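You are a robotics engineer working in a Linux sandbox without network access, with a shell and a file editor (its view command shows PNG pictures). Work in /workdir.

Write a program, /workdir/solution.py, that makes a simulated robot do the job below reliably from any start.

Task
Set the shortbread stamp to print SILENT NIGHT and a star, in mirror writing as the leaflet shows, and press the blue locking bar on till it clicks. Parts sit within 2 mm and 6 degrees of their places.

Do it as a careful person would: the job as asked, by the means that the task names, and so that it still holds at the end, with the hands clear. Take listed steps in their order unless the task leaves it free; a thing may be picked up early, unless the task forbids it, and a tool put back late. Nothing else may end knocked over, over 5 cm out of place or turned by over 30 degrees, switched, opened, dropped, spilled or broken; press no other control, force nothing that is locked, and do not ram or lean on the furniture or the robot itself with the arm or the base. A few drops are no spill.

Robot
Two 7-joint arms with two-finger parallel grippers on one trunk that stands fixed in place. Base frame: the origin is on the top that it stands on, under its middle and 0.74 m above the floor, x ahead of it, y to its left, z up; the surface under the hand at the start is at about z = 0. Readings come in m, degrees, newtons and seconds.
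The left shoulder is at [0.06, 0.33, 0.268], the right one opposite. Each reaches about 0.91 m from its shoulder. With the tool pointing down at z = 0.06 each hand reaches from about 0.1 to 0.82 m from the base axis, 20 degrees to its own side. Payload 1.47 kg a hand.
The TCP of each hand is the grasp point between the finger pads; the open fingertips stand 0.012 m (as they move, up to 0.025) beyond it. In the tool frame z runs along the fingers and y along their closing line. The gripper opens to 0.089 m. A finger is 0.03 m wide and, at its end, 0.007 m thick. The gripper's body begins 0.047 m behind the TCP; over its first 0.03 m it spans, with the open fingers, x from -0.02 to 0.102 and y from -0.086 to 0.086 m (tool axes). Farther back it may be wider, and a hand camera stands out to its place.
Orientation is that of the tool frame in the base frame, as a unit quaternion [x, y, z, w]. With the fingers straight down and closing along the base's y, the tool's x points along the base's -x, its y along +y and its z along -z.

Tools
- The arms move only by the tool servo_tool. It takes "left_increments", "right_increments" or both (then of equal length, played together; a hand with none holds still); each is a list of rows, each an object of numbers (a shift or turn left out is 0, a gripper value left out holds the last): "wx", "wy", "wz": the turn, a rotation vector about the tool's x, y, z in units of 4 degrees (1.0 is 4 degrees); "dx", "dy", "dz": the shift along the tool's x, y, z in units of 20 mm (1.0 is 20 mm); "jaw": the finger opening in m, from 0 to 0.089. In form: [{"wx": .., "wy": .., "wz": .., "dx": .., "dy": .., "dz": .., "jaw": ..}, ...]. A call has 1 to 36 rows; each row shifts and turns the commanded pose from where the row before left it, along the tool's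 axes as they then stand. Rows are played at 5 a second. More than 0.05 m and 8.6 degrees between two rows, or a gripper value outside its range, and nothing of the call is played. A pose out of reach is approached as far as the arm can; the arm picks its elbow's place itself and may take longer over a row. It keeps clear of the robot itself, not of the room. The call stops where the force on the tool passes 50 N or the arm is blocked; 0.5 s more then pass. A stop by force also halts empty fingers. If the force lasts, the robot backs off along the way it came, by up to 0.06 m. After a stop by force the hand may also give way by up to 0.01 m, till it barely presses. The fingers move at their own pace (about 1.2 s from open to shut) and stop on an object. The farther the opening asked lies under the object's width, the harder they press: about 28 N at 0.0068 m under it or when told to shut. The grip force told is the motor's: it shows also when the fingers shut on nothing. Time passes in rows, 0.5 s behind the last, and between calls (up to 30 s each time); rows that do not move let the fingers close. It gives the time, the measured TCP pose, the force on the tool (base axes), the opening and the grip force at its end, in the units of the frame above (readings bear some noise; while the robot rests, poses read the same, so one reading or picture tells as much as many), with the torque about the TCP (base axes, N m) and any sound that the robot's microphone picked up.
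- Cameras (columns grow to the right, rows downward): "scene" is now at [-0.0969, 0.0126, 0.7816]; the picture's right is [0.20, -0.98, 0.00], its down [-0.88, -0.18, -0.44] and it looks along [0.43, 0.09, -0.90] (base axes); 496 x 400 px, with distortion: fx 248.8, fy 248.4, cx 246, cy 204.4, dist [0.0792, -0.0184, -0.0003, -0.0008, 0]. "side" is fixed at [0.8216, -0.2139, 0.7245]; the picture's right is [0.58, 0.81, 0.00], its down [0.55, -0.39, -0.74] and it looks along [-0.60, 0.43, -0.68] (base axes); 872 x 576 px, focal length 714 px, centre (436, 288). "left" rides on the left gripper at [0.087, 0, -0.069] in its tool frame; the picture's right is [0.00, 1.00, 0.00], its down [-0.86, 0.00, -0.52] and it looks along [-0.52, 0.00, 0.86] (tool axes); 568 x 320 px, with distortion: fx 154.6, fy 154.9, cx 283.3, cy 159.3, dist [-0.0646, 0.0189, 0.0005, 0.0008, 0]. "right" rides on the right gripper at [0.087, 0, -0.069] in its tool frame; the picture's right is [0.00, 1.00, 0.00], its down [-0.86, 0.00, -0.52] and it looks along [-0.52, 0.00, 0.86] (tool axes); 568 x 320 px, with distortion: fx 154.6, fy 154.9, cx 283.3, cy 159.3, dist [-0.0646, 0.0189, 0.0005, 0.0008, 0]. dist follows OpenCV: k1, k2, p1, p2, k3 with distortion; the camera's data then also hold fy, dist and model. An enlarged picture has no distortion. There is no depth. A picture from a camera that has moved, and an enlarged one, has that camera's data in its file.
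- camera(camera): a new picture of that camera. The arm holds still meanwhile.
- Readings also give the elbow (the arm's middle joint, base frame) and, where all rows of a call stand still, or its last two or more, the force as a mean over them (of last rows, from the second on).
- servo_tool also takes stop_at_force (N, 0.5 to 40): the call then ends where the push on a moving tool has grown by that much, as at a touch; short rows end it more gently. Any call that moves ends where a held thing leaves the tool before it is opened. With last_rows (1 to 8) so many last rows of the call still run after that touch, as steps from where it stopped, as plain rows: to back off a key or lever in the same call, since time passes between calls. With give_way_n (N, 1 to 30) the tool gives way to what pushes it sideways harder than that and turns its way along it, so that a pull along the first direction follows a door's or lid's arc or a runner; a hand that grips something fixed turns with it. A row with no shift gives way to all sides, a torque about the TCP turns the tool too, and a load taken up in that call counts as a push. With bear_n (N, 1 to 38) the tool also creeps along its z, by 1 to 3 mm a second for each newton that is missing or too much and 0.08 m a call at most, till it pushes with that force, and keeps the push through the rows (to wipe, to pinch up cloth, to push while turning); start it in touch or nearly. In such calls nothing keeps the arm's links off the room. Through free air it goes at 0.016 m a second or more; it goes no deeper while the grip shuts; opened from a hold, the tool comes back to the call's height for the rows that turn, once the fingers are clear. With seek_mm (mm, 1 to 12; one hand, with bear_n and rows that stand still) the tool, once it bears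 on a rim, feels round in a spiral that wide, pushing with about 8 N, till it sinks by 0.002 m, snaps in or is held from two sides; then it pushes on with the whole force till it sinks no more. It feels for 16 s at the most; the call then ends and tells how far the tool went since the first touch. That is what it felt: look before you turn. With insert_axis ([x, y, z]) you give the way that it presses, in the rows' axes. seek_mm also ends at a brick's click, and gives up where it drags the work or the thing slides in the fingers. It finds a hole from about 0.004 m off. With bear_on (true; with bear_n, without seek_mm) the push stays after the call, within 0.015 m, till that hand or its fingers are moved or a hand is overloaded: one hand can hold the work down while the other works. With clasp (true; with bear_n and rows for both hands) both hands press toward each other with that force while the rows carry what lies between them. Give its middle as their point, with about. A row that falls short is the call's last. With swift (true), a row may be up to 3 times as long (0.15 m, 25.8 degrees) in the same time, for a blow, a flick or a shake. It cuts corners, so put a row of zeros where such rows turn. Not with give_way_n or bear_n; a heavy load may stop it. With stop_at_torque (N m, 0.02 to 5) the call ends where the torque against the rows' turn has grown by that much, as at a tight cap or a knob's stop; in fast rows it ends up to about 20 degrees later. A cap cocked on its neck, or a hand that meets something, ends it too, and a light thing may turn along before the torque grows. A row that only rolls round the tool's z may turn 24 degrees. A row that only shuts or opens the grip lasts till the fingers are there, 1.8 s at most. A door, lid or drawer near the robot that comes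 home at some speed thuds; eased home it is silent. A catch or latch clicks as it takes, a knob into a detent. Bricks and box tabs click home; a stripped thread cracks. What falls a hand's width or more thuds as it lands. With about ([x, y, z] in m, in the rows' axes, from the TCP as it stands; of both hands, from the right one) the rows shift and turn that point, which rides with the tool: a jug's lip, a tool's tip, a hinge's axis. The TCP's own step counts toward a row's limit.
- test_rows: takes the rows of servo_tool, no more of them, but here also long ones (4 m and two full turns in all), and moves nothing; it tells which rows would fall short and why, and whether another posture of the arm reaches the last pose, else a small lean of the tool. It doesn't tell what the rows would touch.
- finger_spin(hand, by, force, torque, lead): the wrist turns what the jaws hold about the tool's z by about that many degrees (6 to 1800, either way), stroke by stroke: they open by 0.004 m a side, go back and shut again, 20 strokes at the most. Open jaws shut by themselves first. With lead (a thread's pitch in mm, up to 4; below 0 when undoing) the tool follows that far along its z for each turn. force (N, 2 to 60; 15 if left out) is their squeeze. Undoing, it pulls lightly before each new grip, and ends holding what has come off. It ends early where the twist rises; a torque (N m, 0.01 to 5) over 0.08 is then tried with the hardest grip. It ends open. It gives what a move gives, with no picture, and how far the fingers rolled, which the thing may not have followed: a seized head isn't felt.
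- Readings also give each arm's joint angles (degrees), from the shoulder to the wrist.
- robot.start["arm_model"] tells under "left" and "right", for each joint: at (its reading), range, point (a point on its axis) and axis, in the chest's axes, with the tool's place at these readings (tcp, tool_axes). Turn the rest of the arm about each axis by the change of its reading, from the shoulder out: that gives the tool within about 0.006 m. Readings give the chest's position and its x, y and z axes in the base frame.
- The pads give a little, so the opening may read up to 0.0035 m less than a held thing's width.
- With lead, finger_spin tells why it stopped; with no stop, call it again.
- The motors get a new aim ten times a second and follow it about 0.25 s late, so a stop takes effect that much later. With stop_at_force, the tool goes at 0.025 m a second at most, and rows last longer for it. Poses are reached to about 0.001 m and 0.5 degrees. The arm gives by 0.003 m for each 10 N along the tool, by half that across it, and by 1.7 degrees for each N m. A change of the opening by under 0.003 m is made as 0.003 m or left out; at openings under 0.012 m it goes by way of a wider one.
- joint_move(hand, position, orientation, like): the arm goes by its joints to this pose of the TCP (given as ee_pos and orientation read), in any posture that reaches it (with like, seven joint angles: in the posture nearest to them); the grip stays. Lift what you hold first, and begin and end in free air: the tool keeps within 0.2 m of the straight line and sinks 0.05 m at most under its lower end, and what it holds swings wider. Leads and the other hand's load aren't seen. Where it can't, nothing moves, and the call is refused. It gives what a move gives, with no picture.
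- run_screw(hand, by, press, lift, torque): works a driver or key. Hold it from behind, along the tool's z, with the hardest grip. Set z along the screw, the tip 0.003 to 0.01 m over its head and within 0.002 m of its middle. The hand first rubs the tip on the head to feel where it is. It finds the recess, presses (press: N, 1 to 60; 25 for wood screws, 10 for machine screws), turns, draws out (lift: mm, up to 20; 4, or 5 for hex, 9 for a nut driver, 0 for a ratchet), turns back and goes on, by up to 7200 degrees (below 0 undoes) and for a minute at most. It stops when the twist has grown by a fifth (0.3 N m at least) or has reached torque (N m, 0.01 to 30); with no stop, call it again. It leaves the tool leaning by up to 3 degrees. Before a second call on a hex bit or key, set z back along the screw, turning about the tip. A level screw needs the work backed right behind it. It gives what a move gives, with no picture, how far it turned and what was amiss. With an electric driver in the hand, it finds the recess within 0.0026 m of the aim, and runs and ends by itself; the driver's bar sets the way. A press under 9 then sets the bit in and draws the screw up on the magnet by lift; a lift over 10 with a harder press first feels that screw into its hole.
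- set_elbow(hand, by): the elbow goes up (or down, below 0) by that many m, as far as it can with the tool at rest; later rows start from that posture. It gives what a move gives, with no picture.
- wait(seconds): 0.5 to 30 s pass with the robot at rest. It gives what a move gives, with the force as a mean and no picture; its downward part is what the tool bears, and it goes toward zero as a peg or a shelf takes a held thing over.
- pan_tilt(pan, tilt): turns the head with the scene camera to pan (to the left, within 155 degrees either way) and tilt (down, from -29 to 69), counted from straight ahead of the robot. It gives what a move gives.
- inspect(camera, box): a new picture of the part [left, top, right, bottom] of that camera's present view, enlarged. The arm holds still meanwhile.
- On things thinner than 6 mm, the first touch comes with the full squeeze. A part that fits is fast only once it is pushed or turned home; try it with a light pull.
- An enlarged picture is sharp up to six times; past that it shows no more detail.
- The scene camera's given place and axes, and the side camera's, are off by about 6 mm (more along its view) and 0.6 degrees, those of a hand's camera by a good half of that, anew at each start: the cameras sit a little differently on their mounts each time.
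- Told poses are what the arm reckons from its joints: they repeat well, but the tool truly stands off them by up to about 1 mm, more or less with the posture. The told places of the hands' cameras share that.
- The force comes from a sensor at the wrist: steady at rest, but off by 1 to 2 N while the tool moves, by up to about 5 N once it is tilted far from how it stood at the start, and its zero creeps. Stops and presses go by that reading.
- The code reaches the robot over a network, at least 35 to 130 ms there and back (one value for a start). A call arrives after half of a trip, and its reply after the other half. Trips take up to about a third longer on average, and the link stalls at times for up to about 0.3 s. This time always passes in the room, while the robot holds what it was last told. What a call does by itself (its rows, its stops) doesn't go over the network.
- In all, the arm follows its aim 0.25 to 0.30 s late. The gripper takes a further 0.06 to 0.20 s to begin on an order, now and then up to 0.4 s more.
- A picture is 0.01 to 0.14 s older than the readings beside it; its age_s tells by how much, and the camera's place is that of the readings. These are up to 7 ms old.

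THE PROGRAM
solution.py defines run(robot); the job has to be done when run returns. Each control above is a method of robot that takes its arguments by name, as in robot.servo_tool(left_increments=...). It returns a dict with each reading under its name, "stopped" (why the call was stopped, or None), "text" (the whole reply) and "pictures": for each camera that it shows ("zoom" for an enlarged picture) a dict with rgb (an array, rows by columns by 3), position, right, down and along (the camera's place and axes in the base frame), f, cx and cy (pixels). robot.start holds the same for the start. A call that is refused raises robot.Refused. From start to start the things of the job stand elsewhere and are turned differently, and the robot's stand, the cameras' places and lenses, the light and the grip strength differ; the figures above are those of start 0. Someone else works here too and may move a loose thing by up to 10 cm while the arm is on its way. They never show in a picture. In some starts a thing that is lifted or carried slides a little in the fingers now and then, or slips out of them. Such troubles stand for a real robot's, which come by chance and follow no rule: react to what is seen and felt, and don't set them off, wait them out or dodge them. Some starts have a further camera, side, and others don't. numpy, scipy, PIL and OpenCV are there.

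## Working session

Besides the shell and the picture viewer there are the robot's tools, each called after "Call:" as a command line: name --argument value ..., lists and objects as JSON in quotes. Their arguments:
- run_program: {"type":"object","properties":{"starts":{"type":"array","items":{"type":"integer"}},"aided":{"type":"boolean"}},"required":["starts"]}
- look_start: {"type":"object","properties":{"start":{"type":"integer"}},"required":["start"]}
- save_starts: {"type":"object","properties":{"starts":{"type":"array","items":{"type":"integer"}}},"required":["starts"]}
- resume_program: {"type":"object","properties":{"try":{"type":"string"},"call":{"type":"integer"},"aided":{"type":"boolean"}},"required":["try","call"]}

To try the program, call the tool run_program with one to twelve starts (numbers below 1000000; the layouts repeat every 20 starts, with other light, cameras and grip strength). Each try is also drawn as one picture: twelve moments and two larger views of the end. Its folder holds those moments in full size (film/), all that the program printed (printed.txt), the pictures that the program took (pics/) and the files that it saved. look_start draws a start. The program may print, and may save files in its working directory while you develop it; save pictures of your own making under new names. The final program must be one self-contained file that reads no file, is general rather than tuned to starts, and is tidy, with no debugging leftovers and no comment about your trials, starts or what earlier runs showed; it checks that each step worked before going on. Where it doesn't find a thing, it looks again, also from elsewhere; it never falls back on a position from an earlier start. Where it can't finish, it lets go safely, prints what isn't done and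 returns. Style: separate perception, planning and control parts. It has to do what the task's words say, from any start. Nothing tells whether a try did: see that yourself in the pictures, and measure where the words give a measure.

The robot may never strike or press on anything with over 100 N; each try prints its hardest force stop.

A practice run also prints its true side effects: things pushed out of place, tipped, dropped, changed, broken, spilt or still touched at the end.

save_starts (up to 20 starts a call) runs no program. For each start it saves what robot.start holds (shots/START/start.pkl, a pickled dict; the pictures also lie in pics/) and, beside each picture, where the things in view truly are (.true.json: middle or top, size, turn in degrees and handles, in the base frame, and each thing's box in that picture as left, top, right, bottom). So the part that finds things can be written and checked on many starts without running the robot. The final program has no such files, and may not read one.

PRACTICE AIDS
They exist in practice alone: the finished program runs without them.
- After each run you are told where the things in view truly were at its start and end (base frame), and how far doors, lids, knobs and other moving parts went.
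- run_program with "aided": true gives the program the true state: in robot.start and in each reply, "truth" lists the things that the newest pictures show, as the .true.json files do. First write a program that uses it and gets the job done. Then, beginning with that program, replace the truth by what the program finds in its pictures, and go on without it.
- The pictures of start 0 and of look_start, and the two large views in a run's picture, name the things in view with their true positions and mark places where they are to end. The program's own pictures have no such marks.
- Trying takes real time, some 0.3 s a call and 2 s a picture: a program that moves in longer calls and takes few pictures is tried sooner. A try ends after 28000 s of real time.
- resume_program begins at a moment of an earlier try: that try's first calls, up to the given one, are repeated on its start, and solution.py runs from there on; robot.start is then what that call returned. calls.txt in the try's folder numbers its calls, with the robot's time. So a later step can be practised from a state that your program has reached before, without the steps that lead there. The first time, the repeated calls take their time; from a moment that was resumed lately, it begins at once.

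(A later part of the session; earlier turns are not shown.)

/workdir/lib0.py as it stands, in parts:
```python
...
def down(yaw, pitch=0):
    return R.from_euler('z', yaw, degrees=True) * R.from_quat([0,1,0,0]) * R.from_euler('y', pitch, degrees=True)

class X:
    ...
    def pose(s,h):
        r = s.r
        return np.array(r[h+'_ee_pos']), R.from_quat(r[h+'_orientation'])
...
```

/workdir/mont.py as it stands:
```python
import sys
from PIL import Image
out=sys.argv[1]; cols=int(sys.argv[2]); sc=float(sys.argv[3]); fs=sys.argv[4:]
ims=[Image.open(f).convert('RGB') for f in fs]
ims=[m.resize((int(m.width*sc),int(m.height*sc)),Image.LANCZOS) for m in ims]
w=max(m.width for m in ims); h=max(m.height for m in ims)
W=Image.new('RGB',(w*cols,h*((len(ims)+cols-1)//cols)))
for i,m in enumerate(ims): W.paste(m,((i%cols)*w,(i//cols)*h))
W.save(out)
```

Call:
run_program --starts '[8]' --aided true

```text
start 8: the program ran to its end; ended at 67 s after 45 calls; force stops 0; side effects: none; picture: runs/004_start8/film.png
truly, at the start (base frame, m): stamp plate middle [0.265, 0.1, 0.024], turned -90.0 degrees; letter s tile middle [0.213, -0.196, 0.021], turned -179.0 degrees; letter i tile middle [0.183, 0.246, 0.021], turned 9.0 degrees; letter l tile middle [0.262, 0.354, 0.021], turned 133.0 degrees; letter e tile middle [0.417, 0.242, 0.021], turned 125.0 degrees; letter n tile middle [0.167, -0.015, 0.021], turned -155.0 degrees; letter t tile middle [0.412, 0.293, 0.021], turned -106.0 degrees; letter n tile middle [0.169, -0.097, 0.021], turned 111.0 degrees; letter i tile middle [0.318, 0.429, 0.021], turned 153.0 degrees; letter g tile middle [0.295, -0.099, 0.021], turned 40.0 degrees; letter h tile middle [0.175, 0.368, 0.021], turned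 25.0 degrees; letter t tile middle [0.24, 0.449, 0.021], turned -18.0 degrees; star tile middle [0.32, -0.148, 0.021], turned -14.0 degrees; locking bar middle [0.4, 0.1, 0.025], turned -90.0 degrees; letter j tile middle [0.334, -0.04, 0.021], turned -175.0 degrees; letter o tile middle [0.272, -0.04, 0.021], turned -172.0 degrees
truly, at the end (base frame, m): stamp plate middle [0.265, 0.1, 0.024], turned -90.0 degrees; letter s tile middle [0.213, -0.196, 0.021], turned -179.0 degrees; letter i tile middle [0.183, 0.246, 0.021], turned 9.0 degrees; letter l tile middle [0.262, 0.354, 0.021], turned 133.0 degrees; letter e tile middle [0.417, 0.242, 0.021], turned 125.0 degrees; letter n tile middle [0.167, -0.015, 0.021], turned -155.0 degrees; letter t tile middle [0.412, 0.293, 0.021], turned -106.0 degrees; letter n tile middle [0.169, -0.097, 0.021], turned 111.0 degrees; letter i tile middle [0.318, 0.429, 0.021], turned 153.0 degrees; letter g tile middle [0.295, -0.099, 0.021], turned 40.0 degrees; letter h tile middle [0.175, 0.368, 0.021], turned 25.0 degrees; letter t tile middle [0.24, 0.449, 0.021], turned -18.0 degrees; star tile middle [0.32, -0.148, 0.021], turned -14.0 degrees; locking bar middle [0.4, 0.1, 0.025], turned -90.0 degrees; letter j tile middle [0.334, -0.04, 0.021], turned -175.0 degrees; letter o tile middle [0.272, -0.04, 0.021], turned -172.0 degrees
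1] None [0.2, -0.2, -0.6] 0.0 23.2
time_s: 58.1
left_ee_pos: [0.3002, 0.4493, 0.2998]
left_orientation: [0.0, 1.0, 0.001, 0.0]
left_ft_force: [0.8, 0.1, 0.1]
left_moment: [-0.01, 0.13, 0.01]
left_finger_gap: 0.0887
left_gripper_force: 0.0
left_joint angles: [60.3, -78.4, -41.1, 135.2, -44.2, 112.2, -149.9]
left_elbow: [-0.0489, 0.5891, 0.3661]
right_ee_pos: [0.3907, -0.1699, 0.0503]
right_orientation: [0.002, 1.0, -0.001, -0.001]
right_ft_force: [0.2, -0.2, -0.6]
right_moment: [0.03, 0.02, -0.01]
right_finger_gap: 0.0
right_gripper_force: 23.2
right_joint angles: [28.8, 1.3, -2.9, 149.9, 0.1, 28.9, -154.1]
right_elbow: [0.113, -0.3039, 0.5599]
right joints allow a turn about the tool's z of: [330.0, -20.0]
chest position: [-0.0001, -0.0001, 0.2681]
chest axes: [[1.0, 0.0, 0.0], [0.0, 1.0, 0.0], [0.0, 0.0, 1.0]]
head pan, tilt: [21.9, 68.8]
right [ 0.39 -0.17  0.2 ] [0.3893, -0.1704, 0.1991] [-0.003, 1.0, 0.0, -0.001] None [0.4, -0.5, -0.6] 0.0301 0.1
0.9735820293426514 {'stopped': None, 'text': 'every row is in reach', 'every row is in reach': '', 'pictures': {}}
0.5517399311065674 {'stopped': None, 'text': "right hand would fall short: row 1 (row 1: the arm would meet the robot's body; short by 0.08 m and 0.0 degrees; no clear posture reaches the last pose from here; it does with the tool turned by [0.0, 30.0, 0.0] degrees about the base axes)", 'right hand would fall short': "row 1 (row 1: the arm would meet the robot's body; short by 0.08 m and 0.0 degrees; no clear posture reaches the last pose from here; it does with the tool turned by [0.0, 30.0, 0.0] degrees about the base axes)", 'pictures': {}}
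0.21679925918579102 {'stopped': None, 'text': 'every row is in reach', 'every row is in reach': '', 'pictures': {}}
right [0.35 0.   0.15] [0.3509, 0.0, 0.1515] [-0.001, 1.0, 0.001, -0.001] None [0.5, -0.4, -0.3] 0.02 0.1
2.17 times; it has an f, cx and cy of its own
right [0.35 0.   0.15] [0.3504, -0.0004, 0.15] [-0.706, 0.708, 0.002, 0.002] None [0.1, -0.6, -0.3] 0.02 0.1
2.17 times; it has an f, cx and cy of its own
['stopped', 'text', 'time_s', 'left_ee_pos', 'left_orientation', 'left_ft_force', 'left_moment', 'left_finger_gap', 'left_gripper_force', 'left_joint angles', 'left_elbow', 'right_ee_pos', 'right_orientation', 'right_ft_force', 'right_moment', 'right_finger_gap', 'right_gripper_force', 'right_joint angles', 'right_elbow', "right joints allow a turn about the tool's z of", 'chest position', 'chest axes', 'head pan, tilt', 'truth', 'pictures']
```

```bash
cd /workdir; cat runs/004_start8/printed.txt | cut -c1-420 | head -60
```

```text
left [0.3  0.45 0.3 ] [0.3002, 0.4493, 0.2998] [0.0, 1.0, 0.001, 0.0] None [0.6, -0.2, 0.1] 0.0887 0.1
right [ 0.38 -0.16  0.2 ] [0.3791, -0.1601, 0.1999] [-0.001, 1.0, 0.0, 0.0] None [0.3, -0.4, -0.5] 0.0887 0.1
right [ 0.39 -0.17  0.1 ] [0.3906, -0.1705, 0.1] [-0.001, 1.0, 0.0, 0.0] None [0.1, -0.3, 0.0] 0.0887 0.0
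{'dx': 0.0} 1 6.6 [0.3907, -0.1704, 0.1002] [-0.001, 1.0, 0.0, 0.001] None [0.1, -0.3, 0.0] 0.0887
{'dx': 0.0} 1 7.5 [0.3907, -0.1704, 0.1001] [-0.001, 1.0, 0.0, 0.001] None [0.1, -0.5, 0.0] 0.0887
{'dx': -0.01} 1 8.3 [0.3907, -0.1704, 0.1002] [-0.001, 1.0, 0.0, 0.001] None [0.1, -0.4, 0.1] 0.0887
{'dx': -0.01} 1 9.2 [0.3907, -0.1704, 0.1002] [-0.001, 1.0, 0.0, 0.001] None [0.1, -0.3, 0.2] 0.0887
{'dx': -0.01} 1 10.0 [0.3916, -0.17, 0.0999] [-0.001, 1.0, 0.0, 0.001] None [0.2, -0.7, -0.3] 0.0887
{'dx': -0.01} 1 10.9 [0.3915, -0.1701, 0.0998] [-0.001, 1.0, 0.0, 0.001] None [0.2, -0.7, -0.2] 0.0887
{'dy': 0.01} 1 11.8 [0.3915, -0.17, 0.0998] [-0.001, 1.0, 0.0, 0.001] None [0.2, -0.6, -0.3] 0.0887
{'dy': 0.01} 1 12.7 [0.3915, -0.17, 0.0998] [-0.001, 1.0, 0.0, 0.001] None [0.3, -0.8, -0.3] 0.0887
{'dy': 0.01} 1 13.5 [0.3915, -0.17, 0.0998] [-0.001, 1.0, 0.0, 0.001] None [0.3, -0.7, -0.3] 0.0887
{'dz': 0.01} 1 14.3 [0.3915, -0.17, 0.0998] [-0.001, 1.0, 0.0, 0.001] None [0.2, -0.6, -0.2] 0.0887
{'dz': 0.01} 1 15.2 [0.3915, -0.17, 0.0998] [-0.001, 1.0, 0.0, 0.001] None [0.1, -0.7, -0.3] 0.0887
{'dx': 0.025} 1 16.1 [0.3915, -0.17, 0.0998] [-0.001, 1.0, 0.0, 0.001] None [0.2, -0.7, -0.2] 0.0887
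{'dx': 0.025} 1 16.9 [0.3899, -0.1695, 0.0998] [-0.001, 1.0, 0.0, 0.001] None [0.2, -0.3, -0.3] 0.0887
[0.3901, -0.1696, 0.0999]
right [ 0.39  -0.17   0.035] [0.39, -0.1705, 0.0354] [0.004, 1.0, -0.001, -0.002] None [0.4, -0.5, -0.3] 0.0887 0.0
{'dz': 0.05} 25 25.5 [0.3907, -0.17, 0.0223] [0.003, 1.0, -0.001, -0.002] stopped in row 15 (right hand): the force on the tool changed by as much as was asked; the commanded pose now lies on the row's line, as far along as the tool got [-0.4, -0.7, 0.6] 0.0887
right [ 0.39 -0.17  0.05] [0.3889, -0.1706, 0.0497] [-0.002, 1.0, 0.001, 0.002] None [0.0, -0.2, -0.3] 0.0887 0.2
right [ 0.39  -0.17   0.045] [0.3912, -0.1701, 0.0453] [0.003, 1.0, -0.001, -0.002] None [0.4, -0.4, -0.3] 0.0599 0.0
{'dz': 0.05} 25 32.4 [0.3907, -0.17, 0.0313] [0.003, 1.0, -0.001, -0.002] stopped in row 16 (right hand): the force on the tool changed by as much as was asked; the commanded pose now lies on the row's line, as far along as the tool got [0.6, -0.4, -0.1] 0.0599
right [ 0.39 -0.17  0.05] [0.3899, -0.1704, 0.0499] [-0.002, 1.0, 0.001, 0.003] None [0.2, -0.3, -0.4] 0.0599 0.0
right [ 0.39  -0.17   0.045] [0.3906, -0.1693, 0.045] [-0.002, 1.0, -0.001, -0.002] None [-0.1, -0.4, -0.3] 0.04 0.1
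{'dz': 0.05} 25 38.6 [0.3902, -0.1693, 0.0342] [-0.002, 1.0, -0.001, -0.002] stopped in row 13 (right hand): the force on the tool changed by as much as was asked; the commanded pose now lies on the row's line, as far along as the tool got [0.3, -0.7, 0.1] 0.04
right [ 0.39 -0.17  0.05] [0.3899, -0.1706, 0.0503] [0.002, 1.0, 0.0, 0.0] None [0.4, 0.0, -0.4] 0.04 0.0
right [ 0.39  -0.17   0.045] [0.3897, -0.1693, 0.045] [0.002, 1.0, 0.0, 0.0] None [0.1, -0.2, -0.3] 0.0301 0.0
{'dz': 0.05} 25 44.6 [0.3898, -0.1693, 0.0349] [0.002, 1.0, 0.0, 0.0] stopped in row 12 (right hand): the force on the tool changed by as much as was asked; the commanded pose now lies on the row's line, as far along as the tool got [0.6, -0.3, -0.5] 0.0301
right [ 0.39 -0.17  0.05] [0.3902, -0.1703, 0.05] [-0.003, 1.0, 0.0, 0.0] None [-0.2, -0.5, -0.4] 0.0301 0.1
right [ 0.39  -0.17   0.045] [0.3896, -0.1704, 0.0451] [0.002, 1.0, 0.0, 0.0] None [-0.2, -0.3, -0.3] 0.0187 0.0
{'dz': 0.05} 25 50.9 [0.3897, -0.1704, 0.0352] [0.002, 1.0, 0.0, 0.0] stopped in row 12 (right hand): the force on the tool changed by as much as was asked; the commanded pose now lies on the row's line, as far along as the tool got [-0.2, -0.1, -0.1] 0.0187
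right [ 0.39 -0.17  0.05] [0.3899, -0.1695, 0.0495] [0.002, 1.0, 0.0, 0.001] None [0.3, -0.3, -0.4] 0.0187 0.1
right [ 0.39  -0.17   0.045] [0.3902, -0.1701, 0.0456] [-0.003, 1.0, 0.0, 0.001] None [0.2, -0.6, -0.5] 0.0 22.1
{'dz': 0.05} 25 57.2 [0.3902, -0.1702, 0.0344] [-0.003, 1.0, 0.0, 0.001] stopped in row 13 (right hand): the force on the tool changed by as much as was asked; the commanded pose now lies on the row's line, as far along as the tool got [0.6, -0.2, -0.1] 0.0
right [ 0.39 -0.17  0.05] [0.3907, -0.1699, 0.0503] [0.002, 1.0, -0.001, -0.001] None [0.2, -0.2, -0.6] 0.0 23.2
time_s: 58.1
left_ee_pos: [0.3002, 0.4493, 0.2998]
left_orientation: [0.0, 1.0, 0.001, 0.0]
left_ft_force: [0.8, 0.1, 0.1]
left_moment: [-0.01, 0.13, 0.01]
left_finger_gap: 0.0887
left_gripper_force: 0.0
left_joint angles: [60.3, -78.4, -41.1, 135.2, -44.2, 112.2, -149.9]
left_elbow: [-0.0489, 0.5891, 0.3661]
right_ee_pos: [0.3907, -0.1699, 0.0503]
right_orientation: [0.002, 1.0, -0.001, -0.001]
right_ft_force: [0.2, -0.2, -0.6]
right_moment: [0.03, 0.02, -0.01]
right_finger_gap: 0.0
right_gripper_force: 23.2
right_joint angles: [28.8, 1.3, -2.9, 149.9, 0.1, 28.9, -154.1]
right_elbow: [0.113, -0.3039, 0.5599]
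right joints allow a turn about the tool's z of: [330.0, -20.0]
chest position: [-0.0001, -0.0001, 0.2681]
chest axes: [[1.0, 0.0, 0.0], [0.0, 1.0, 0.0], [0.0, 0.0, 1.0]]
head pan, tilt: [21.9, 68.8]
right [ 0.39 -0.17  0.2 ] [0.3893, -0.1704, 0.1991] [-0.003, 1.0, 0.0, -0.001] None [0.4, -0.5, -0.6] 0.0301 0.1
0.9735820293426514 {'stopped': None, 'text': 'every row is in reach', 'every row is in reach': '', 'pictures': {}}
0.5517399311065674 {'stopped': None, 'text': "right hand would fall short: row 1 (row 1: the arm would meet the robot's body; short by 0.08 m and 0.0 degrees; no clear posture reaches the last pose from here; it does with the tool turned by [0.0, 30.0, 0.0] degrees about the base axes)", 'right hand would fall short': "row 1 (row 1: the arm would meet the robot's body; short by 0.08 m and 0.0 degrees; no clear postur
0.21679925918579102 {'stopped': None, 'text': 'every row is in reach', 'every row is in reach': '', 'pictures': {}}
```

```bash
cd /workdir/runs/004_start8/pics; F=($(ls *zoom.png)); python3 /workdir/mont.py /workdir/pics/m.png 2 1 ${F[@]}; ls -la --time-style=full-iso .. | head; cat ../calls.txt | tail -3
```

```text
total 1252
drwxr-xr-x 4 agent agent    4096 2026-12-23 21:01:18.751111828 +0000 .
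drwxr-xr-x 5 agent agent    4096 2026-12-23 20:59:26.523107094 +0000 ..
-rw-r--r-- 1 agent agent     906 1970-01-01 00:00:00.000000000 +0000 calls.txt
drwxr-xr-x 2 agent agent    4096 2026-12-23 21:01:18.743111827 +0000 film
-rw-r--r-- 1 agent agent 1248660 1970-01-01 00:00:00.000000000 +0000 film.png
drwxr-xr-x 2 agent agent    4096 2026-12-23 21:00:58.532776502 +0000 pics
-rw-r--r-- 1 agent agent    7034 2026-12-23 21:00:58.551110976 +0000 printed.txt
-rw-r--r-- 1 agent agent    1561 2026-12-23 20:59:26.530658078 +0000 solution.py
43 66.9 s servo_tool
44 67.0 s camera
45 67.1 s inspect
```

View /workdir/pics/m.png

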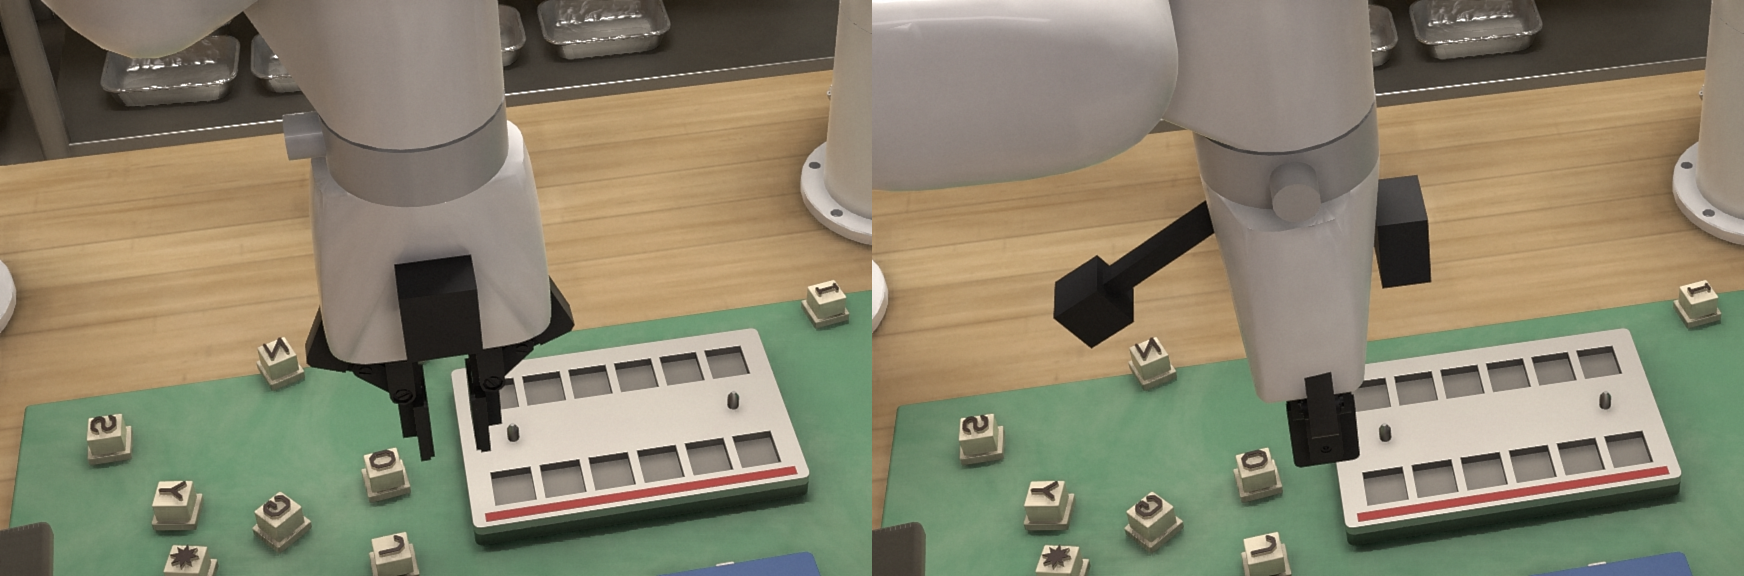

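```bash
cd /workdir; cat > solution.py <<'EOF'
import sys,time; sys.path.insert(0,'/workdir')
from lib0 import *
def run(robot):
    x=X(robot); t0=time.time()
    h='right'
    cp,cq=x.pose(h)
    def go(p,q,step=0.04,hold=0,tag='',**kw):
        nonlocal cp,cq
        d=np.array(p)-cp; w=(cq.inv()*q).as_rotvec(degrees=True)
        n=int(max(1,np.ceil(np.linalg.norm(d)/step-1e-6),np.ceil(np.linalg.norm(w)/8)))
        rows=[]
        for i in range(n):
            t=cq.inv().apply(d/n)/0.02
            rows.append({k:float(v) for k,v in dict(dx=t[0],dy=t[1],dz=t[2],wx=w[0]/n/4,wy=w[1]/n/4,wz=w[2]/n/4).items()})
            cq=cq*R.from_rotvec(w/n,degrees=True)
        cp=np.array(p,float)
        x.r=robot.servo_tool(right_increments=rows+[{'dx':0.0}]*hold,**kw)
        mp,mq=x.pose(h)
        print(tag,np.round(d*1e3,1),'err',np.round((mp-cp)*1e3,1),np.round((mq*cq.inv()).as_rotvec(degrees=True),2),x.r['right_joint angles'])
    P=np.array([0.3,-0.05,0.09])
    go([0.3,-0.1,0.3],down(0))
    go(P,down(0))
    go(P,down(0),hold=4,tag='hold')
    for i in range(6): go(P+[0.0003*(i+1),0,0],down(0),tag='small')
    for a in ([0,0,.02],[0,0,0],[0,0,.02],[0,0,0],[.01,0,0],[0,0,0],[-.01,0,0],[0,0,0],[0,.002,0],[0,0,0],[0,0.001,0],[0,0,0]):
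        go(P+a,down(0))
    for i in range(5):
        go(P+[0.0002*i,0,.01],down(0),tag='up'); go(P+[0.0002*i,0,0],down(0),step=0.003,tag='slow')
    for y in (0.2,0.4,0.6,0.8,1.0): go(P,down(y),tag='yaw')
    print('wall',time.time()-t0,x.r['time_s'],time.strftime('%X'))
EOF
```

```text
(no output)
```

Call:
run_program --starts '[8,12,10]'

```text
start 8: the program ran to its end; ended at 36 s after 36 calls; force stops 0; side effects: none; picture: runs/005_start8/film.png
truly, at the start (base frame, m): stamp plate middle [0.265, 0.1, 0.024], turned -90.0 degrees; letter s tile middle [0.213, -0.196, 0.021], turned -179.0 degrees; letter i tile middle [0.183, 0.246, 0.021], turned 9.0 degrees; letter l tile middle [0.262, 0.354, 0.021], turned 133.0 degrees; letter e tile middle [0.417, 0.242, 0.021], turned 125.0 degrees; letter n tile middle [0.167, -0.015, 0.021], turned -155.0 degrees; letter t tile middle [0.412, 0.293, 0.021], turned -106.0 degrees; letter n tile middle [0.169, -0.097, 0.021], turned 111.0 degrees; letter i tile middle [0.318, 0.429, 0.021], turned 153.0 degrees; letter g tile middle [0.295, -0.099, 0.021], turned 40.0 degrees; letter h tile middle [0.175, 0.368, 0.021], turned 25.0 degrees; letter t tile middle [0.24, 0.449, 0.021], turned -18.0 degrees; star tile middle [0.32, -0.148, 0.021], turned -14.0 degrees; locking bar middle [0.4, 0.1, 0.025], turned -90.0 degrees; letter j tile middle [0.334, -0.04, 0.021], turned -175.0 degrees; letter o tile middle [0.272, -0.04, 0.021], turned -172.0 degrees
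truly, at the end (base frame, m): stamp plate middle [0.265, 0.1, 0.024], turned -90.0 degrees; letter s tile middle [0.213, -0.196, 0.021], turned -179.0 degrees; letter i tile middle [0.183, 0.246, 0.021], turned 9.0 degrees; letter l tile middle [0.262, 0.354, 0.021], turned 133.0 degrees; letter e tile middle [0.417, 0.242, 0.021], turned 125.0 degrees; letter n tile middle [0.167, -0.015, 0.021], turned -155.0 degrees; letter t tile middle [0.412, 0.293, 0.021], turned -106.0 degrees; letter n tile middle [0.169, -0.097, 0.021], turned 111.0 degrees; letter i tile middle [0.318, 0.429, 0.021], turned 153.0 degrees; letter g tile middle [0.295, -0.099, 0.021], turned 40.0 degrees; letter h tile middle [0.175, 0.368, 0.021], turned 25.0 degrees; letter t tile middle [0.24, 0.449, 0.021], turned -18.0 degrees; star tile middle [0.32, -0.148, 0.021], turned -14.0 degrees; locking bar middle [0.4, 0.1, 0.025], turned -90.0 degrees; letter o tile middle [0.272, -0.04, 0.021], turned -172.0 degrees; letter j tile middle [0.334, -0.04, 0.021], turned -175.0 degrees
32.5]
 [  0.   0. -20.] err [-0.7 -0.6 -0.2] [-0.11  0.    0.11] [38.9, -5.4, 10.7, 148.5, 1.6, 36.9, -131.9]
 [10.  0.  0.] err [ 0.  -0.7  0. ] [0.   0.   0.11] [38.2, -4.2, 10.0, 147.2, 1.2, 36.9, -132.8]
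 [-10.   0.   0.] err [-0.2 -0.4  0. ] [ 0.   -0.11  0.23] [38.8, -5.4, 10.8, 148.5, 1.6, 36.7, -131.9]
 [-10.   0.   0.] err [-0.4 -0.5  0.1] [ 0.   -0.11  0.11] [39.4, -6.7, 11.4, 149.8, 2.1, 36.6, -131.1]
 [10.  0.  0.] err [-0.2 -0.9 -0.2] [0.   0.   0.11] [38.8, -5.4, 10.7, 148.6, 1.7, 36.8, -132.1]
 [0. 2. 0.] err [ 0.1 -0.5 -0.1] [ 0.   -0.11  0.11] [38.8, -5.1, 10.9, 148.2, 1.5, 36.8, -131.7]
 [ 0. -2.  0.] err [-0.5  0.1 -0.5] [0.   0.   0.11] [38.8, -5.4, 10.8, 148.6, 1.6, 36.7, -131.9]
 [0. 1. 0.] err [-0.4 -0.8 -0.3] [ 0.   -0.11  0.11] [38.8, -5.4, 10.8, 148.5, 1.6, 36.7, -131.8]
 [ 0. -1.  0.] err [-0.4  0.2 -0.3] [0.   0.   0.11] [38.8, -5.4, 10.8, 148.5, 1.6, 36.7, -131.9]
up [ 0.  0. 10.] err [-0.5 -0.8  0.3] [ 0.   -0.11  0.11] [38.8, -7.1, 10.7, 148.2, 2.0, 38.8, -132.3]
slow [  0.   0. -10.] err [-0.2 -0.5  0. ] [0.   0.   0.11] [38.7, -5.4, 10.8, 148.5, 1.6, 36.8, -132.0]
up [ 0.2  0.  10. ] err [0.1 0.  0.8] [ 0.11 -0.11  0.11] [38.8, -7.0, 10.7, 148.0, 2.0, 38.8, -132.3]
slow [  0.   0. -10.] err [-0.1 -0.2  0. ] [0.   0.   0.11] [38.7, -5.4, 10.8, 148.4, 1.6, 36.9, -131.9]
up [ 0.2  0.  10. ] err [-0.9 -0.6  0.6] [ 0.   -0.11  0.11] [38.8, -7.1, 10.8, 148.1, 2.0, 38.8, -132.3]
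slow [  0.   0. -10.] err [-0.5 -0.6 -0.1] [0.   0.   0.11] [38.7, -5.4, 10.9, 148.5, 1.6, 36.8, -132.0]
up [ 0.2  0.  10. ] err [ 0.  -0.3  0.2] [ 0.   -0.11  0.11] [38.7, -6.9, 10.7, 148.0, 2.0, 38.8, -132.3]
slow [  0.   0. -10.] err [-0.5 -0.4 -0.1] [0.   0.   0.23] [38.6, -5.4, 10.9, 148.5, 1.6, 36.8, -132.0]
up [ 0.2  0.  10. ] err [-0.5 -0.9 -0.1] [ 0.   -0.11  0.11] [38.7, -7.0, 10.8, 148.1, 2.0, 38.7, -132.3]
slow [  0.   0. -10.] err [-0.2 -0.4 -0.1] [0.   0.   0.11] [38.6, -5.3, 10.9, 148.4, 1.6, 36.8, -132.0]
yaw [-0.8  0.   0. ] err [-0.2 -1.2  0.1] [ 0.    0.   -0.09] [38.6, -5.5, 10.9, 148.6, 1.7, 36.8, -132.0]
yaw [0. 0. 0.] err [-0.2 -1.   0.2] [ 0.   -0.11 -0.29] [38.6, -5.5, 10.9, 148.6, 1.7, 36.8, -132.0]
yaw [0. 0. 0.] err [-0.2 -1.1  0.1] [ 0.    0.   -0.03] [38.6, -5.5, 10.9, 148.6, 1.7, 36.8, -132.5]
yaw [0. 0. 0.] err [-0.2 -1.1  0.1] [ 0.    0.   -0.23] [38.6, -5.5, 10.9, 148.6, 1.7, 36.8, -132.5]
yaw [0. 0. 0.] err [-0.2 -1.1  0.1] [0.   0.   0.03] [38.7, -5.5, 10.8, 148.6, 1.7, 36.8, -133.0]
wall 40.24287509918213 36.1 21:03:24

start 12: the program ran to its end; ended at 33 s after 36 calls; force stops 0; side effects: none; picture: runs/005_start12/film.png
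truly, at the start (base frame, m): stamp plate middle [0.254, 0.008, 0.024], turned -90.0 degrees; letter s tile middle [0.411, -0.248, 0.021], turned 118.0 degrees; letter i tile middle [0.261, 0.141, 0.021], turned 168.0 degrees; letter l tile middle [0.161, 0.239, 0.021], turned 64.0 degrees; letter e tile middle [0.352, 0.116, 0.021], turned 7.0 degrees; letter n tile middle [0.223, -0.223, 0.021], turned -169.0 degrees; letter t tile middle [0.407, 0.151, 0.021], turned 125.0 degrees; letter n tile middle [0.161, -0.285, 0.021], turned 107.0 degrees; letter i tile middle [0.302, 0.257, 0.021], turned 101.0 degrees; letter g tile middle [0.415, -0.183, 0.021], turned -103.0 degrees; letter h tile middle [0.257, 0.184, 0.021], turned -121.0 degrees; letter t tile middle [0.298, 0.329, 0.021], turned -2.0 degrees; star tile middle [0.254, -0.177, 0.021], turned 104.0 degrees; locking bar middle [0.389, 0.008, 0.025], turned -90.0 degrees; letter j tile middle [0.323, -0.132, 0.021], turned -175.0 degrees; letter o tile middle [0.261, -0.132, 0.021], turned -172.0 degrees
truly, at the end (base frame, m): stamp plate middle [0.254, 0.008, 0.024], turned -90.0 degrees; letter s tile middle [0.411, -0.248, 0.021], turned 118.0 degrees; letter i tile middle [0.261, 0.141, 0.021], turned 168.0 degrees; letter l tile middle [0.161, 0.239, 0.021], turned 64.0 degrees; letter e tile middle [0.352, 0.116, 0.021], turned 7.0 degrees; letter n tile middle [0.223, -0.223, 0.021], turned -169.0 degrees; letter t tile middle [0.407, 0.151, 0.021], turned 125.0 degrees; letter n tile middle [0.161, -0.285, 0.021], turned 107.0 degrees; letter i tile middle [0.302, 0.257, 0.021], turned 101.0 degrees; letter g tile middle [0.415, -0.183, 0.021], turned -103.0 degrees; letter h tile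 middle [0.257, 0.184, 0.021], turned -121.0 degrees; letter t tile middle [0.298, 0.329, 0.021], turned -2.0 degrees; star tile middle [0.254, -0.177, 0.021], turned 104.0 degrees; locking bar middle [0.389, 0.008, 0.025], turned -90.0 degrees; green work board middle [0.294, 0.008, 0.009], turned -90.0 degrees; letter j tile middle [0.323, -0.132, 0.021], turned -175.0 degrees
 0.11 -0.11] [66.4, -5.5, -17.2, 148.3, -2.7, 37.2, -128.4]
 [10.  0.  0.] err [ 0.2 -0.1 -0.3] [-0.11  0.11 -0.11] [65.8, -4.1, -17.8, 147.0, -2.1, 37.1, -130.1]
 [-10.   0.   0.] err [-0.3 -0.2  0.2] [-0.11  0.   -0.11] [66.1, -5.5, -16.9, 148.4, -2.7, 37.0, -128.5]
 [-10.   0.   0.] err [0.8 0.  0.1] [-0.11  0.   -0.11] [66.5, -6.5, -16.2, 149.5, -3.1, 36.9, -127.0]
 [10.  0.  0.] err [ 0.5  0.2 -0.2] [-0.11  0.11 -0.11] [66.0, -5.3, -16.8, 148.2, -2.5, 37.0, -128.6]
 [0. 2. 0.] err [0.2 0.8 0.1] [-0.11  0.   -0.11] [66.1, -5.0, -16.6, 147.9, -2.4, 37.0, -128.4]
 [ 0. -2.  0.] err [ 0.3  0.  -0.1] [-0.11  0.11 -0.11] [65.9, -5.3, -16.7, 148.3, -2.6, 36.9, -128.5]
 [0. 1. 0.] err [ 0.1  0.6 -0.1] [-0.11  0.   -0.11] [66.0, -5.2, -16.7, 148.1, -2.5, 37.0, -128.5]
 [ 0. -1.  0.] err [ 0.2  0.3 -0.5] [-0.11  0.11 -0.11] [65.9, -5.3, -16.7, 148.3, -2.6, 36.9, -128.5]
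up [ 0.  0. 10.] err [ 0.1  0.1 -0.3] [-0.11  0.   -0.11] [65.7, -6.9, -16.5, 147.9, -3.2, 38.9, -128.1]
slow [  0.   0. -10.] err [0.  0.3 0. ] [-0.11  0.11 -0.11] [65.7, -5.3, -16.5, 148.2, -2.6, 37.0, -128.6]
up [ 0.2  0.  10. ] err [0.3 0.  0.4] [ 0.    0.   -0.11] [65.5, -7.0, -16.4, 147.8, -3.1, 39.0, -128.2]
slow [  0.   0. -10.] err [0.6 0.4 0.3] [-0.11  0.11 -0.11] [65.5, -5.3, -16.4, 148.1, -2.5, 37.1, -128.6]
up [ 0.2  0.  10. ] err [0.4 0.1 0.1] [-0.11  0.   -0.11] [65.3, -6.9, -16.2, 147.8, -3.1, 39.0, -128.2]
slow [  0.   0. -10.] err [0.  0.5 0.2] [-0.11  0.11 -0.11] [65.4, -5.3, -16.2, 148.2, -2.5, 37.1, -128.6]
up [ 0.2  0.  10. ] err [0.7 0.1 0.5] [ 0.    0.   -0.11] [65.1, -6.8, -16.0, 147.7, -3.0, 39.0, -128.3]
slow [  0.   0. -10.] err [0.3 0.3 0.3] [-0.11  0.11 -0.11] [65.2, -5.2, -16.0, 148.1, -2.4, 37.1, -128.7]
up [ 0.2  0.  10. ] err [ 0.4  0.  -0.5] [-0.11  0.   -0.11] [64.9, -6.8, -15.9, 147.8, -3.0, 38.9, -128.4]
slow [  0.   0. -10.] err [0.7 0.2 0.2] [-0.11  0.11 -0.11] [65.0, -5.2, -15.9, 148.1, -2.4, 37.1, -128.8]
yaw [-0.8  0.   0. ] err [-0.2  0.3  0.3] [-0.11 -0.    0.14] [65.0, -5.4, -15.8, 148.3, -2.5, 37.0, -129.1]
yaw [0. 0. 0.] err [-0.1  0.3  0.4] [-0.11 -0.   -0.06] [65.0, -5.4, -15.8, 148.3, -2.5, 37.0, -129.1]
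yaw [0. 0. 0.] err [-0.1  0.3  0.3] [-0.12  0.11 -0.26] [65.0, -5.4, -15.8, 148.3, -2.5, 37.0, -129.1]
yaw [0. 0. 0.] err [-0.1  0.3  0.3] [-0.12  0.11  0.  ] [65.0, -5.4, -15.8, 148.3, -2.5, 37.0, -129.6]
yaw [0. 0. 0.] err [-0.1  0.3  0.3] [-0.12  0.11 -0.2 ] [65.0, -5.4, -15.8, 148.3, -2.5, 37.0, -129.6]
wall 37.480597734451294 33.3 21:03:23

start 10: the program ran to its end; ended at 35 s after 36 calls; force stops 0; side effects: none; picture: runs/005_start10/film.png
truly, at the start (base frame, m): stamp plate middle [0.265, 0.0, 0.024], turned -90.0 degrees; letter s tile middle [0.339, -0.346, 0.021], turned 134.0 degrees; letter i tile middle [0.166, 0.249, 0.021], turned 39.0 degrees; letter l tile middle [0.174, 0.194, 0.021], turned -177.0 degrees; letter e tile middle [0.382, 0.184, 0.021], turned 47.0 degrees; letter n tile middle [0.276, -0.212, 0.021], turned -9.0 degrees; letter t tile middle [0.318, 0.14, 0.021], turned -89.0 degrees; letter n tile middle [0.201, -0.264, 0.021], turned -98.0 degrees; letter i tile middle [0.211, 0.264, 0.021], turned 41.0 degrees; letter g tile middle [0.434, -0.217, 0.021], turned 93.0 degrees; letter h tile middle [0.217, 0.217, 0.021], turned 88.0 degrees; letter t tile middle [0.253, 0.311, 0.021], turned 122.0 degrees; star tile middle [0.139, -0.186, 0.01], turned 176.0 degrees; locking bar middle [0.4, 0.0, 0.025], turned -90.0 degrees; letter j tile middle [0.334, -0.14, 0.021], turned -175.0 degrees; letter o tile middle [0.272, -0.14, 0.021], turned -172.0 degrees
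truly, at the end (base frame, m): stamp plate middle [0.265, 0.0, 0.024], turned -90.0 degrees; letter s tile middle [0.339, -0.346, 0.021], turned 134.0 degrees; letter i tile middle [0.166, 0.249, 0.021], turned 39.0 degrees; letter l tile middle [0.174, 0.194, 0.021], turned -177.0 degrees; letter e tile middle [0.382, 0.184, 0.021], turned 47.0 degrees; letter n tile middle [0.276, -0.212, 0.021], turned -9.0 degrees; letter t tile middle [0.318, 0.14, 0.021], turned -89.0 degrees; letter n tile middle [0.201, -0.264, 0.021], turned -98.0 degrees; letter i tile middle [0.211, 0.264, 0.021], turned 41.0 degrees; letter g tile middle [0.434, -0.217, 0.021], turned 93.0 degrees; letter h tile middle [0.217, 0.217, 0.021], turned 88.0 degrees; letter t tile middle [0.253, 0.311, 0.021], turned 122.0 degrees; star tile middle [0.139, -0.186, 0.01], turned 176.0 degrees; locking bar middle [0.4, 0.0, 0.025], turned -90.0 degrees; green work board middle [0.305, 0.0, 0.009], turned -90.0 degrees; letter o tile middle [0.272, -0.14, 0.021], turned -172.0 degrees
147.3, -9.8, 41.3, -123.2]
 [  0.   0. -20.] err [ 0.7  0.  -0.2] [-0.11  0.   -0.11] [88.1, -6.5, -39.3, 148.2, -6.9, 37.2, -125.5]
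 [10.  0.  0.] err [ 0.5  0.2 -0.2] [0. 0. 0.] [87.8, -5.1, -40.0, 147.0, -5.4, 37.1, -127.7]
 [-10.   0.   0.] err [ 0.4 -0.6 -0.2] [0. 0. 0.] [87.7, -6.8, -38.9, 148.4, -7.1, 37.0, -125.3]
 [-10.   0.   0.] err [0.2 0.4 0. ] [ 0.   -0.11 -0.11] [91.4, -8.4, -41.6, 149.5, -9.3, 37.1, -122.4]
 [10.  0.  0.] err [ 0.3 -0.5 -0.4] [ 0.    0.   -0.11] [91.2, -7.0, -42.5, 148.3, -7.8, 37.1, -124.8]
 [0. 2. 0.] err [-0.1 -0.3 -0.1] [0. 0. 0.] [91.4, -6.7, -42.4, 148.1, -7.5, 37.1, -124.8]
 [ 0. -2.  0.] err [ 0.2 -0.3 -0.2] [ 0.    0.   -0.11] [91.1, -7.0, -42.4, 148.4, -7.8, 37.1, -124.8]
 [0. 1. 0.] err [ 0.   0.  -0.3] [0. 0. 0.] [91.2, -6.8, -42.3, 148.2, -7.6, 37.1, -124.8]
 [ 0. -1.  0.] err [ 0.2 -0.4 -0.4] [0. 0. 0.] [91.1, -7.0, -42.4, 148.4, -7.8, 37.1, -124.8]
up [ 0.  0. 10.] err [0.2 0.3 0.8] [0.11 0.   0.  ] [90.4, -9.0, -41.6, 147.7, -9.4, 39.3, -123.5]
slow [  0.   0. -10.] err [ 0.1 -0.2 -0.5] [-0.11  0.    0.  ] [90.9, -6.9, -42.0, 148.3, -7.7, 37.1, -124.8]
up [ 0.2  0.  10. ] err [ 0.1 -0.1  0.2] [0. 0. 0.] [90.2, -8.8, -41.4, 147.8, -9.3, 39.3, -123.6]
slow [  0.   0. -10.] err [ 0.1 -0.2 -0.1] [0. 0. 0.] [90.5, -6.9, -41.8, 148.3, -7.6, 37.1, -124.9]
up [ 0.2  0.  10. ] err [-0.1 -0.6  0.2] [ 0.    0.   -0.11] [89.8, -9.0, -41.1, 147.9, -9.4, 39.3, -123.6]
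slow [  0.   0. -10.] err [-0.3 -0.1 -0.2] [-0.11  0.    0.  ] [90.2, -6.9, -41.5, 148.3, -7.6, 37.1, -125.0]
up [ 0.2  0.  10. ] err [ 0.  -0.2 -0.2] [ 0.    0.   -0.11] [89.6, -8.8, -40.8, 147.8, -9.1, 39.2, -123.8]
slow [  0.   0. -10.] err [-0.3 -0.2  0.4] [0. 0. 0.] [89.9, -6.9, -41.2, 148.3, -7.6, 37.2, -125.0]
up [ 0.2  0.  10. ] err [0.3 0.7 0.6] [ 0.    0.   -0.11] [89.4, -8.6, -40.6, 147.6, -8.9, 39.3, -123.9]
slow [  0.   0. -10.] err [ 0.2 -0.1  0.2] [0. 0. 0.] [89.7, -6.7, -41.0, 148.2, -7.4, 37.2, -125.2]
yaw [-0.8  0.   0. ] err [ 0.  -0.2  0.1] [ 0.   0.  -0.2] [89.6, -6.9, -40.8, 148.4, -7.5, 37.2, -125.0]
yaw [0. 0. 0.] err [ 0.1 -0.2  0.1] [0.   0.   0.06] [89.7, -6.9, -40.9, 148.3, -7.5, 37.2, -125.5]
yaw [0. 0. 0.] err [ 0.1 -0.2  0.1] [ 0.    0.   -0.14] [89.7, -6.9, -40.9, 148.3, -7.5, 37.1, -125.5]
yaw [0. 0. 0.] err [ 0.1 -0.2  0.1] [ 0.    0.   -0.34] [89.7, -6.9, -40.9, 148.3, -7.5, 37.1, -125.5]
yaw [0. 0. 0.] err [ 0.1 -0.2  0.1] [0.   0.   0.03] [89.7, -6.9, -40.9, 148.3, -7.5, 37.1, -126.0]
wall 40.20018267631531 35.4 21:03:25
```

```bash
cd /workdir; cat runs/*_start12/printed.txt | cut -c1-200; tail -qn1 runs/00[567]*/printed.txt
```

```text
 [-49.6  77.3 -26.2] err [-0.1  0.3 -0.2] [-0.23  0.   -0.11] [64.7, -30.0, -16.4, 131.7, -8.4, 77.5, -127.6]
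 [   0.   50. -210.] err [ 0.  -0.2  0.1] [-0.34  0.23 -0.23] [67.1, -5.4, -17.9, 148.2, -2.8, 37.3, -128.4]
hold [0. 0. 0.] err [-0.1 -0.1  0.3] [-0.11  0.   -0.11] [67.1, -5.5, -17.9, 148.3, -2.8, 37.0, -128.4]
small [0.3 0.  0. ] err [ 0.6 -0.1  0.3] [-0.11  0.   -0.11] [67.0, -5.4, -17.9, 148.2, -2.8, 37.0, -128.5]
small [0.3 0.  0. ] err [ 0.2 -0.1  0.2] [-0.11  0.   -0.11] [67.0, -5.4, -17.9, 148.2, -2.8, 37.0, -128.5]
small [0.3 0.  0. ] err [-0.1 -0.1  0.2] [-0.11  0.   -0.11] [67.0, -5.4, -17.9, 148.2, -2.8, 37.0, -128.5]
small [0.3 0.  0. ] err [-0.4 -0.1  0.2] [-0.11  0.   -0.11] [67.0, -5.4, -17.9, 148.2, -2.8, 37.0, -128.5]
small [0.3 0.  0. ] err [ 0.5 -0.1  0.3] [-0.11  0.   -0.11] [66.9, -5.2, -18.0, 148.1, -2.7, 37.0, -128.7]
small [0.3 0.  0. ] err [ 0.  -0.1  0.3] [-0.11  0.   -0.11] [67.0, -5.3, -18.0, 148.1, -2.7, 37.0, -128.7]
 [-1.8  0.  20. ] err [0.4 0.1 0. ] [ 0.    0.   -0.11] [66.6, -8.4, -17.4, 147.3, -3.9, 40.9, -127.5]
 [  0.   0. -20.] err [-0.1  0.1  0.4] [-0.11  0.11 -0.11] [66.7, -5.4, -17.5, 148.2, -2.7, 37.1, -128.4]
 [ 0.  0. 20.] err [0.4 0.5 0.5] [ 0.    0.   -0.11] [66.3, -8.5, -17.0, 147.2, -3.8, 41.0, -127.6]
 [  0.   0. -20.] err [-0.2  0.1  0.3] [-0.11  0.11 -0.11] [66.4, -5.5, -17.2, 148.3, -2.7, 37.2, -128.4]
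 [10.  0.  0.] err [ 0.2 -0.1 -0.3] [-0.11  0.11 -0.11] [65.8, -4.1, -17.8, 147.0, -2.1, 37.1, -130.1]
 [-10.   0.   0.] err [-0.3 -0.2  0.2] [-0.11  0.   -0.11] [66.1, -5.5, -16.9, 148.4, -2.7, 37.0, -128.5]
 [-10.   0.   0.] err [0.8 0.  0.1] [-0.11  0.   -0.11] [66.5, -6.5, -16.2, 149.5, -3.1, 36.9, -127.0]
 [10.  0.  0.] err [ 0.5  0.2 -0.2] [-0.11  0.11 -0.11] [66.0, -5.3, -16.8, 148.2, -2.5, 37.0, -128.6]
 [0. 2. 0.] err [0.2 0.8 0.1] [-0.11  0.   -0.11] [66.1, -5.0, -16.6, 147.9, -2.4, 37.0, -128.4]
 [ 0. -2.  0.] err [ 0.3  0.  -0.1] [-0.11  0.11 -0.11] [65.9, -5.3, -16.7, 148.3, -2.6, 36.9, -128.5]
 [0. 1. 0.] err [ 0.1  0.6 -0.1] [-0.11  0.   -0.11] [66.0, -5.2, -16.7, 148.1, -2.5, 37.0, -128.5]
 [ 0. -1.  0.] err [ 0.2  0.3 -0.5] [-0.11  0.11 -0.11] [65.9, -5.3, -16.7, 148.3, -2.6, 36.9, -128.5]
up [ 0.  0. 10.] err [ 0.1  0.1 -0.3] [-0.11  0.   -0.11] [65.7, -6.9, -16.5, 147.9, -3.2, 38.9, -128.1]
slow [  0.   0. -10.] err [0.  0.3 0. ] [-0.11  0.11 -0.11] [65.7, -5.3, -16.5, 148.2, -2.6, 37.0, -128.6]
up [ 0.2  0.  10. ] err [0.3 0.  0.4] [ 0.    0.   -0.11] [65.5, -7.0, -16.4, 147.8, -3.1, 39.0, -128.2]
slow [  0.   0. -10.] err [0.6 0.4 0.3] [-0.11  0.11 -0.11] [65.5, -5.3, -16.4, 148.1, -2.5, 37.1, -128.6]
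up [ 0.2  0.  10. ] err [0.4 0.1 0.1] [-0.11  0.   -0.11] [65.3, -6.9, -16.2, 147.8, -3.1, 39.0, -128.2]
slow [  0.   0. -10.] err [0.  0.5 0.2] [-0.11  0.11 -0.11] [65.4, -5.3, -16.2, 148.2, -2.5, 37.1, -128.6]
up [ 0.2  0.  10. ] err [0.7 0.1 0.5] [ 0.    0.   -0.11] [65.1, -6.8, -16.0, 147.7, -3.0, 39.0, -128.3]
slow [  0.   0. -10.] err [0.3 0.3 0.3] [-0.11  0.11 -0.11] [65.2, -5.2, -16.0, 148.1, -2.4, 37.1, -128.7]
up [ 0.2  0.  10. ] err [ 0.4  0.  -0.5] [-0.11  0.   -0.11] [64.9, -6.8, -15.9, 147.8, -3.0, 38.9, -128.4]
slow [  0.   0. -10.] err [0.7 0.2 0.2] [-0.11  0.11 -0.11] [65.0, -5.2, -15.9, 148.1, -2.4, 37.1, -128.8]
yaw [-0.8  0.   0. ] err [-0.2  0.3  0.3] [-0.11 -0.    0.14] [65.0, -5.4, -15.8, 148.3, -2.5, 37.0, -129.1]
yaw [0. 0. 0.] err [-0.1  0.3  0.4] [-0.11 -0.   -0.06] [65.0, -5.4, -15.8, 148.3, -2.5, 37.0, -129.1]
yaw [0. 0. 0.] err [-0.1  0.3  0.3] [-0.12  0.11 -0.26] [65.0, -5.4, -15.8, 148.3, -2.5, 37.0, -129.1]
yaw [0. 0. 0.] err [-0.1  0.3  0.3] [-0.12  0.11  0.  ] [65.0, -5.4, -15.8, 148.3, -2.5, 37.0, -129.6]
yaw [0. 0. 0.] err [-0.1  0.3  0.3] [-0.12  0.11 -0.2 ] [65.0, -5.4, -15.8, 148.3, -2.5, 37.0, -129.6]
wall 37.480597734451294 33.3 21:03:23
wall 40.20018267631531 35.4 21:03:25
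wall 37.480597734451294 33.3 21:03:23
wall 40.24287509918213 36.1 21:03:24
```

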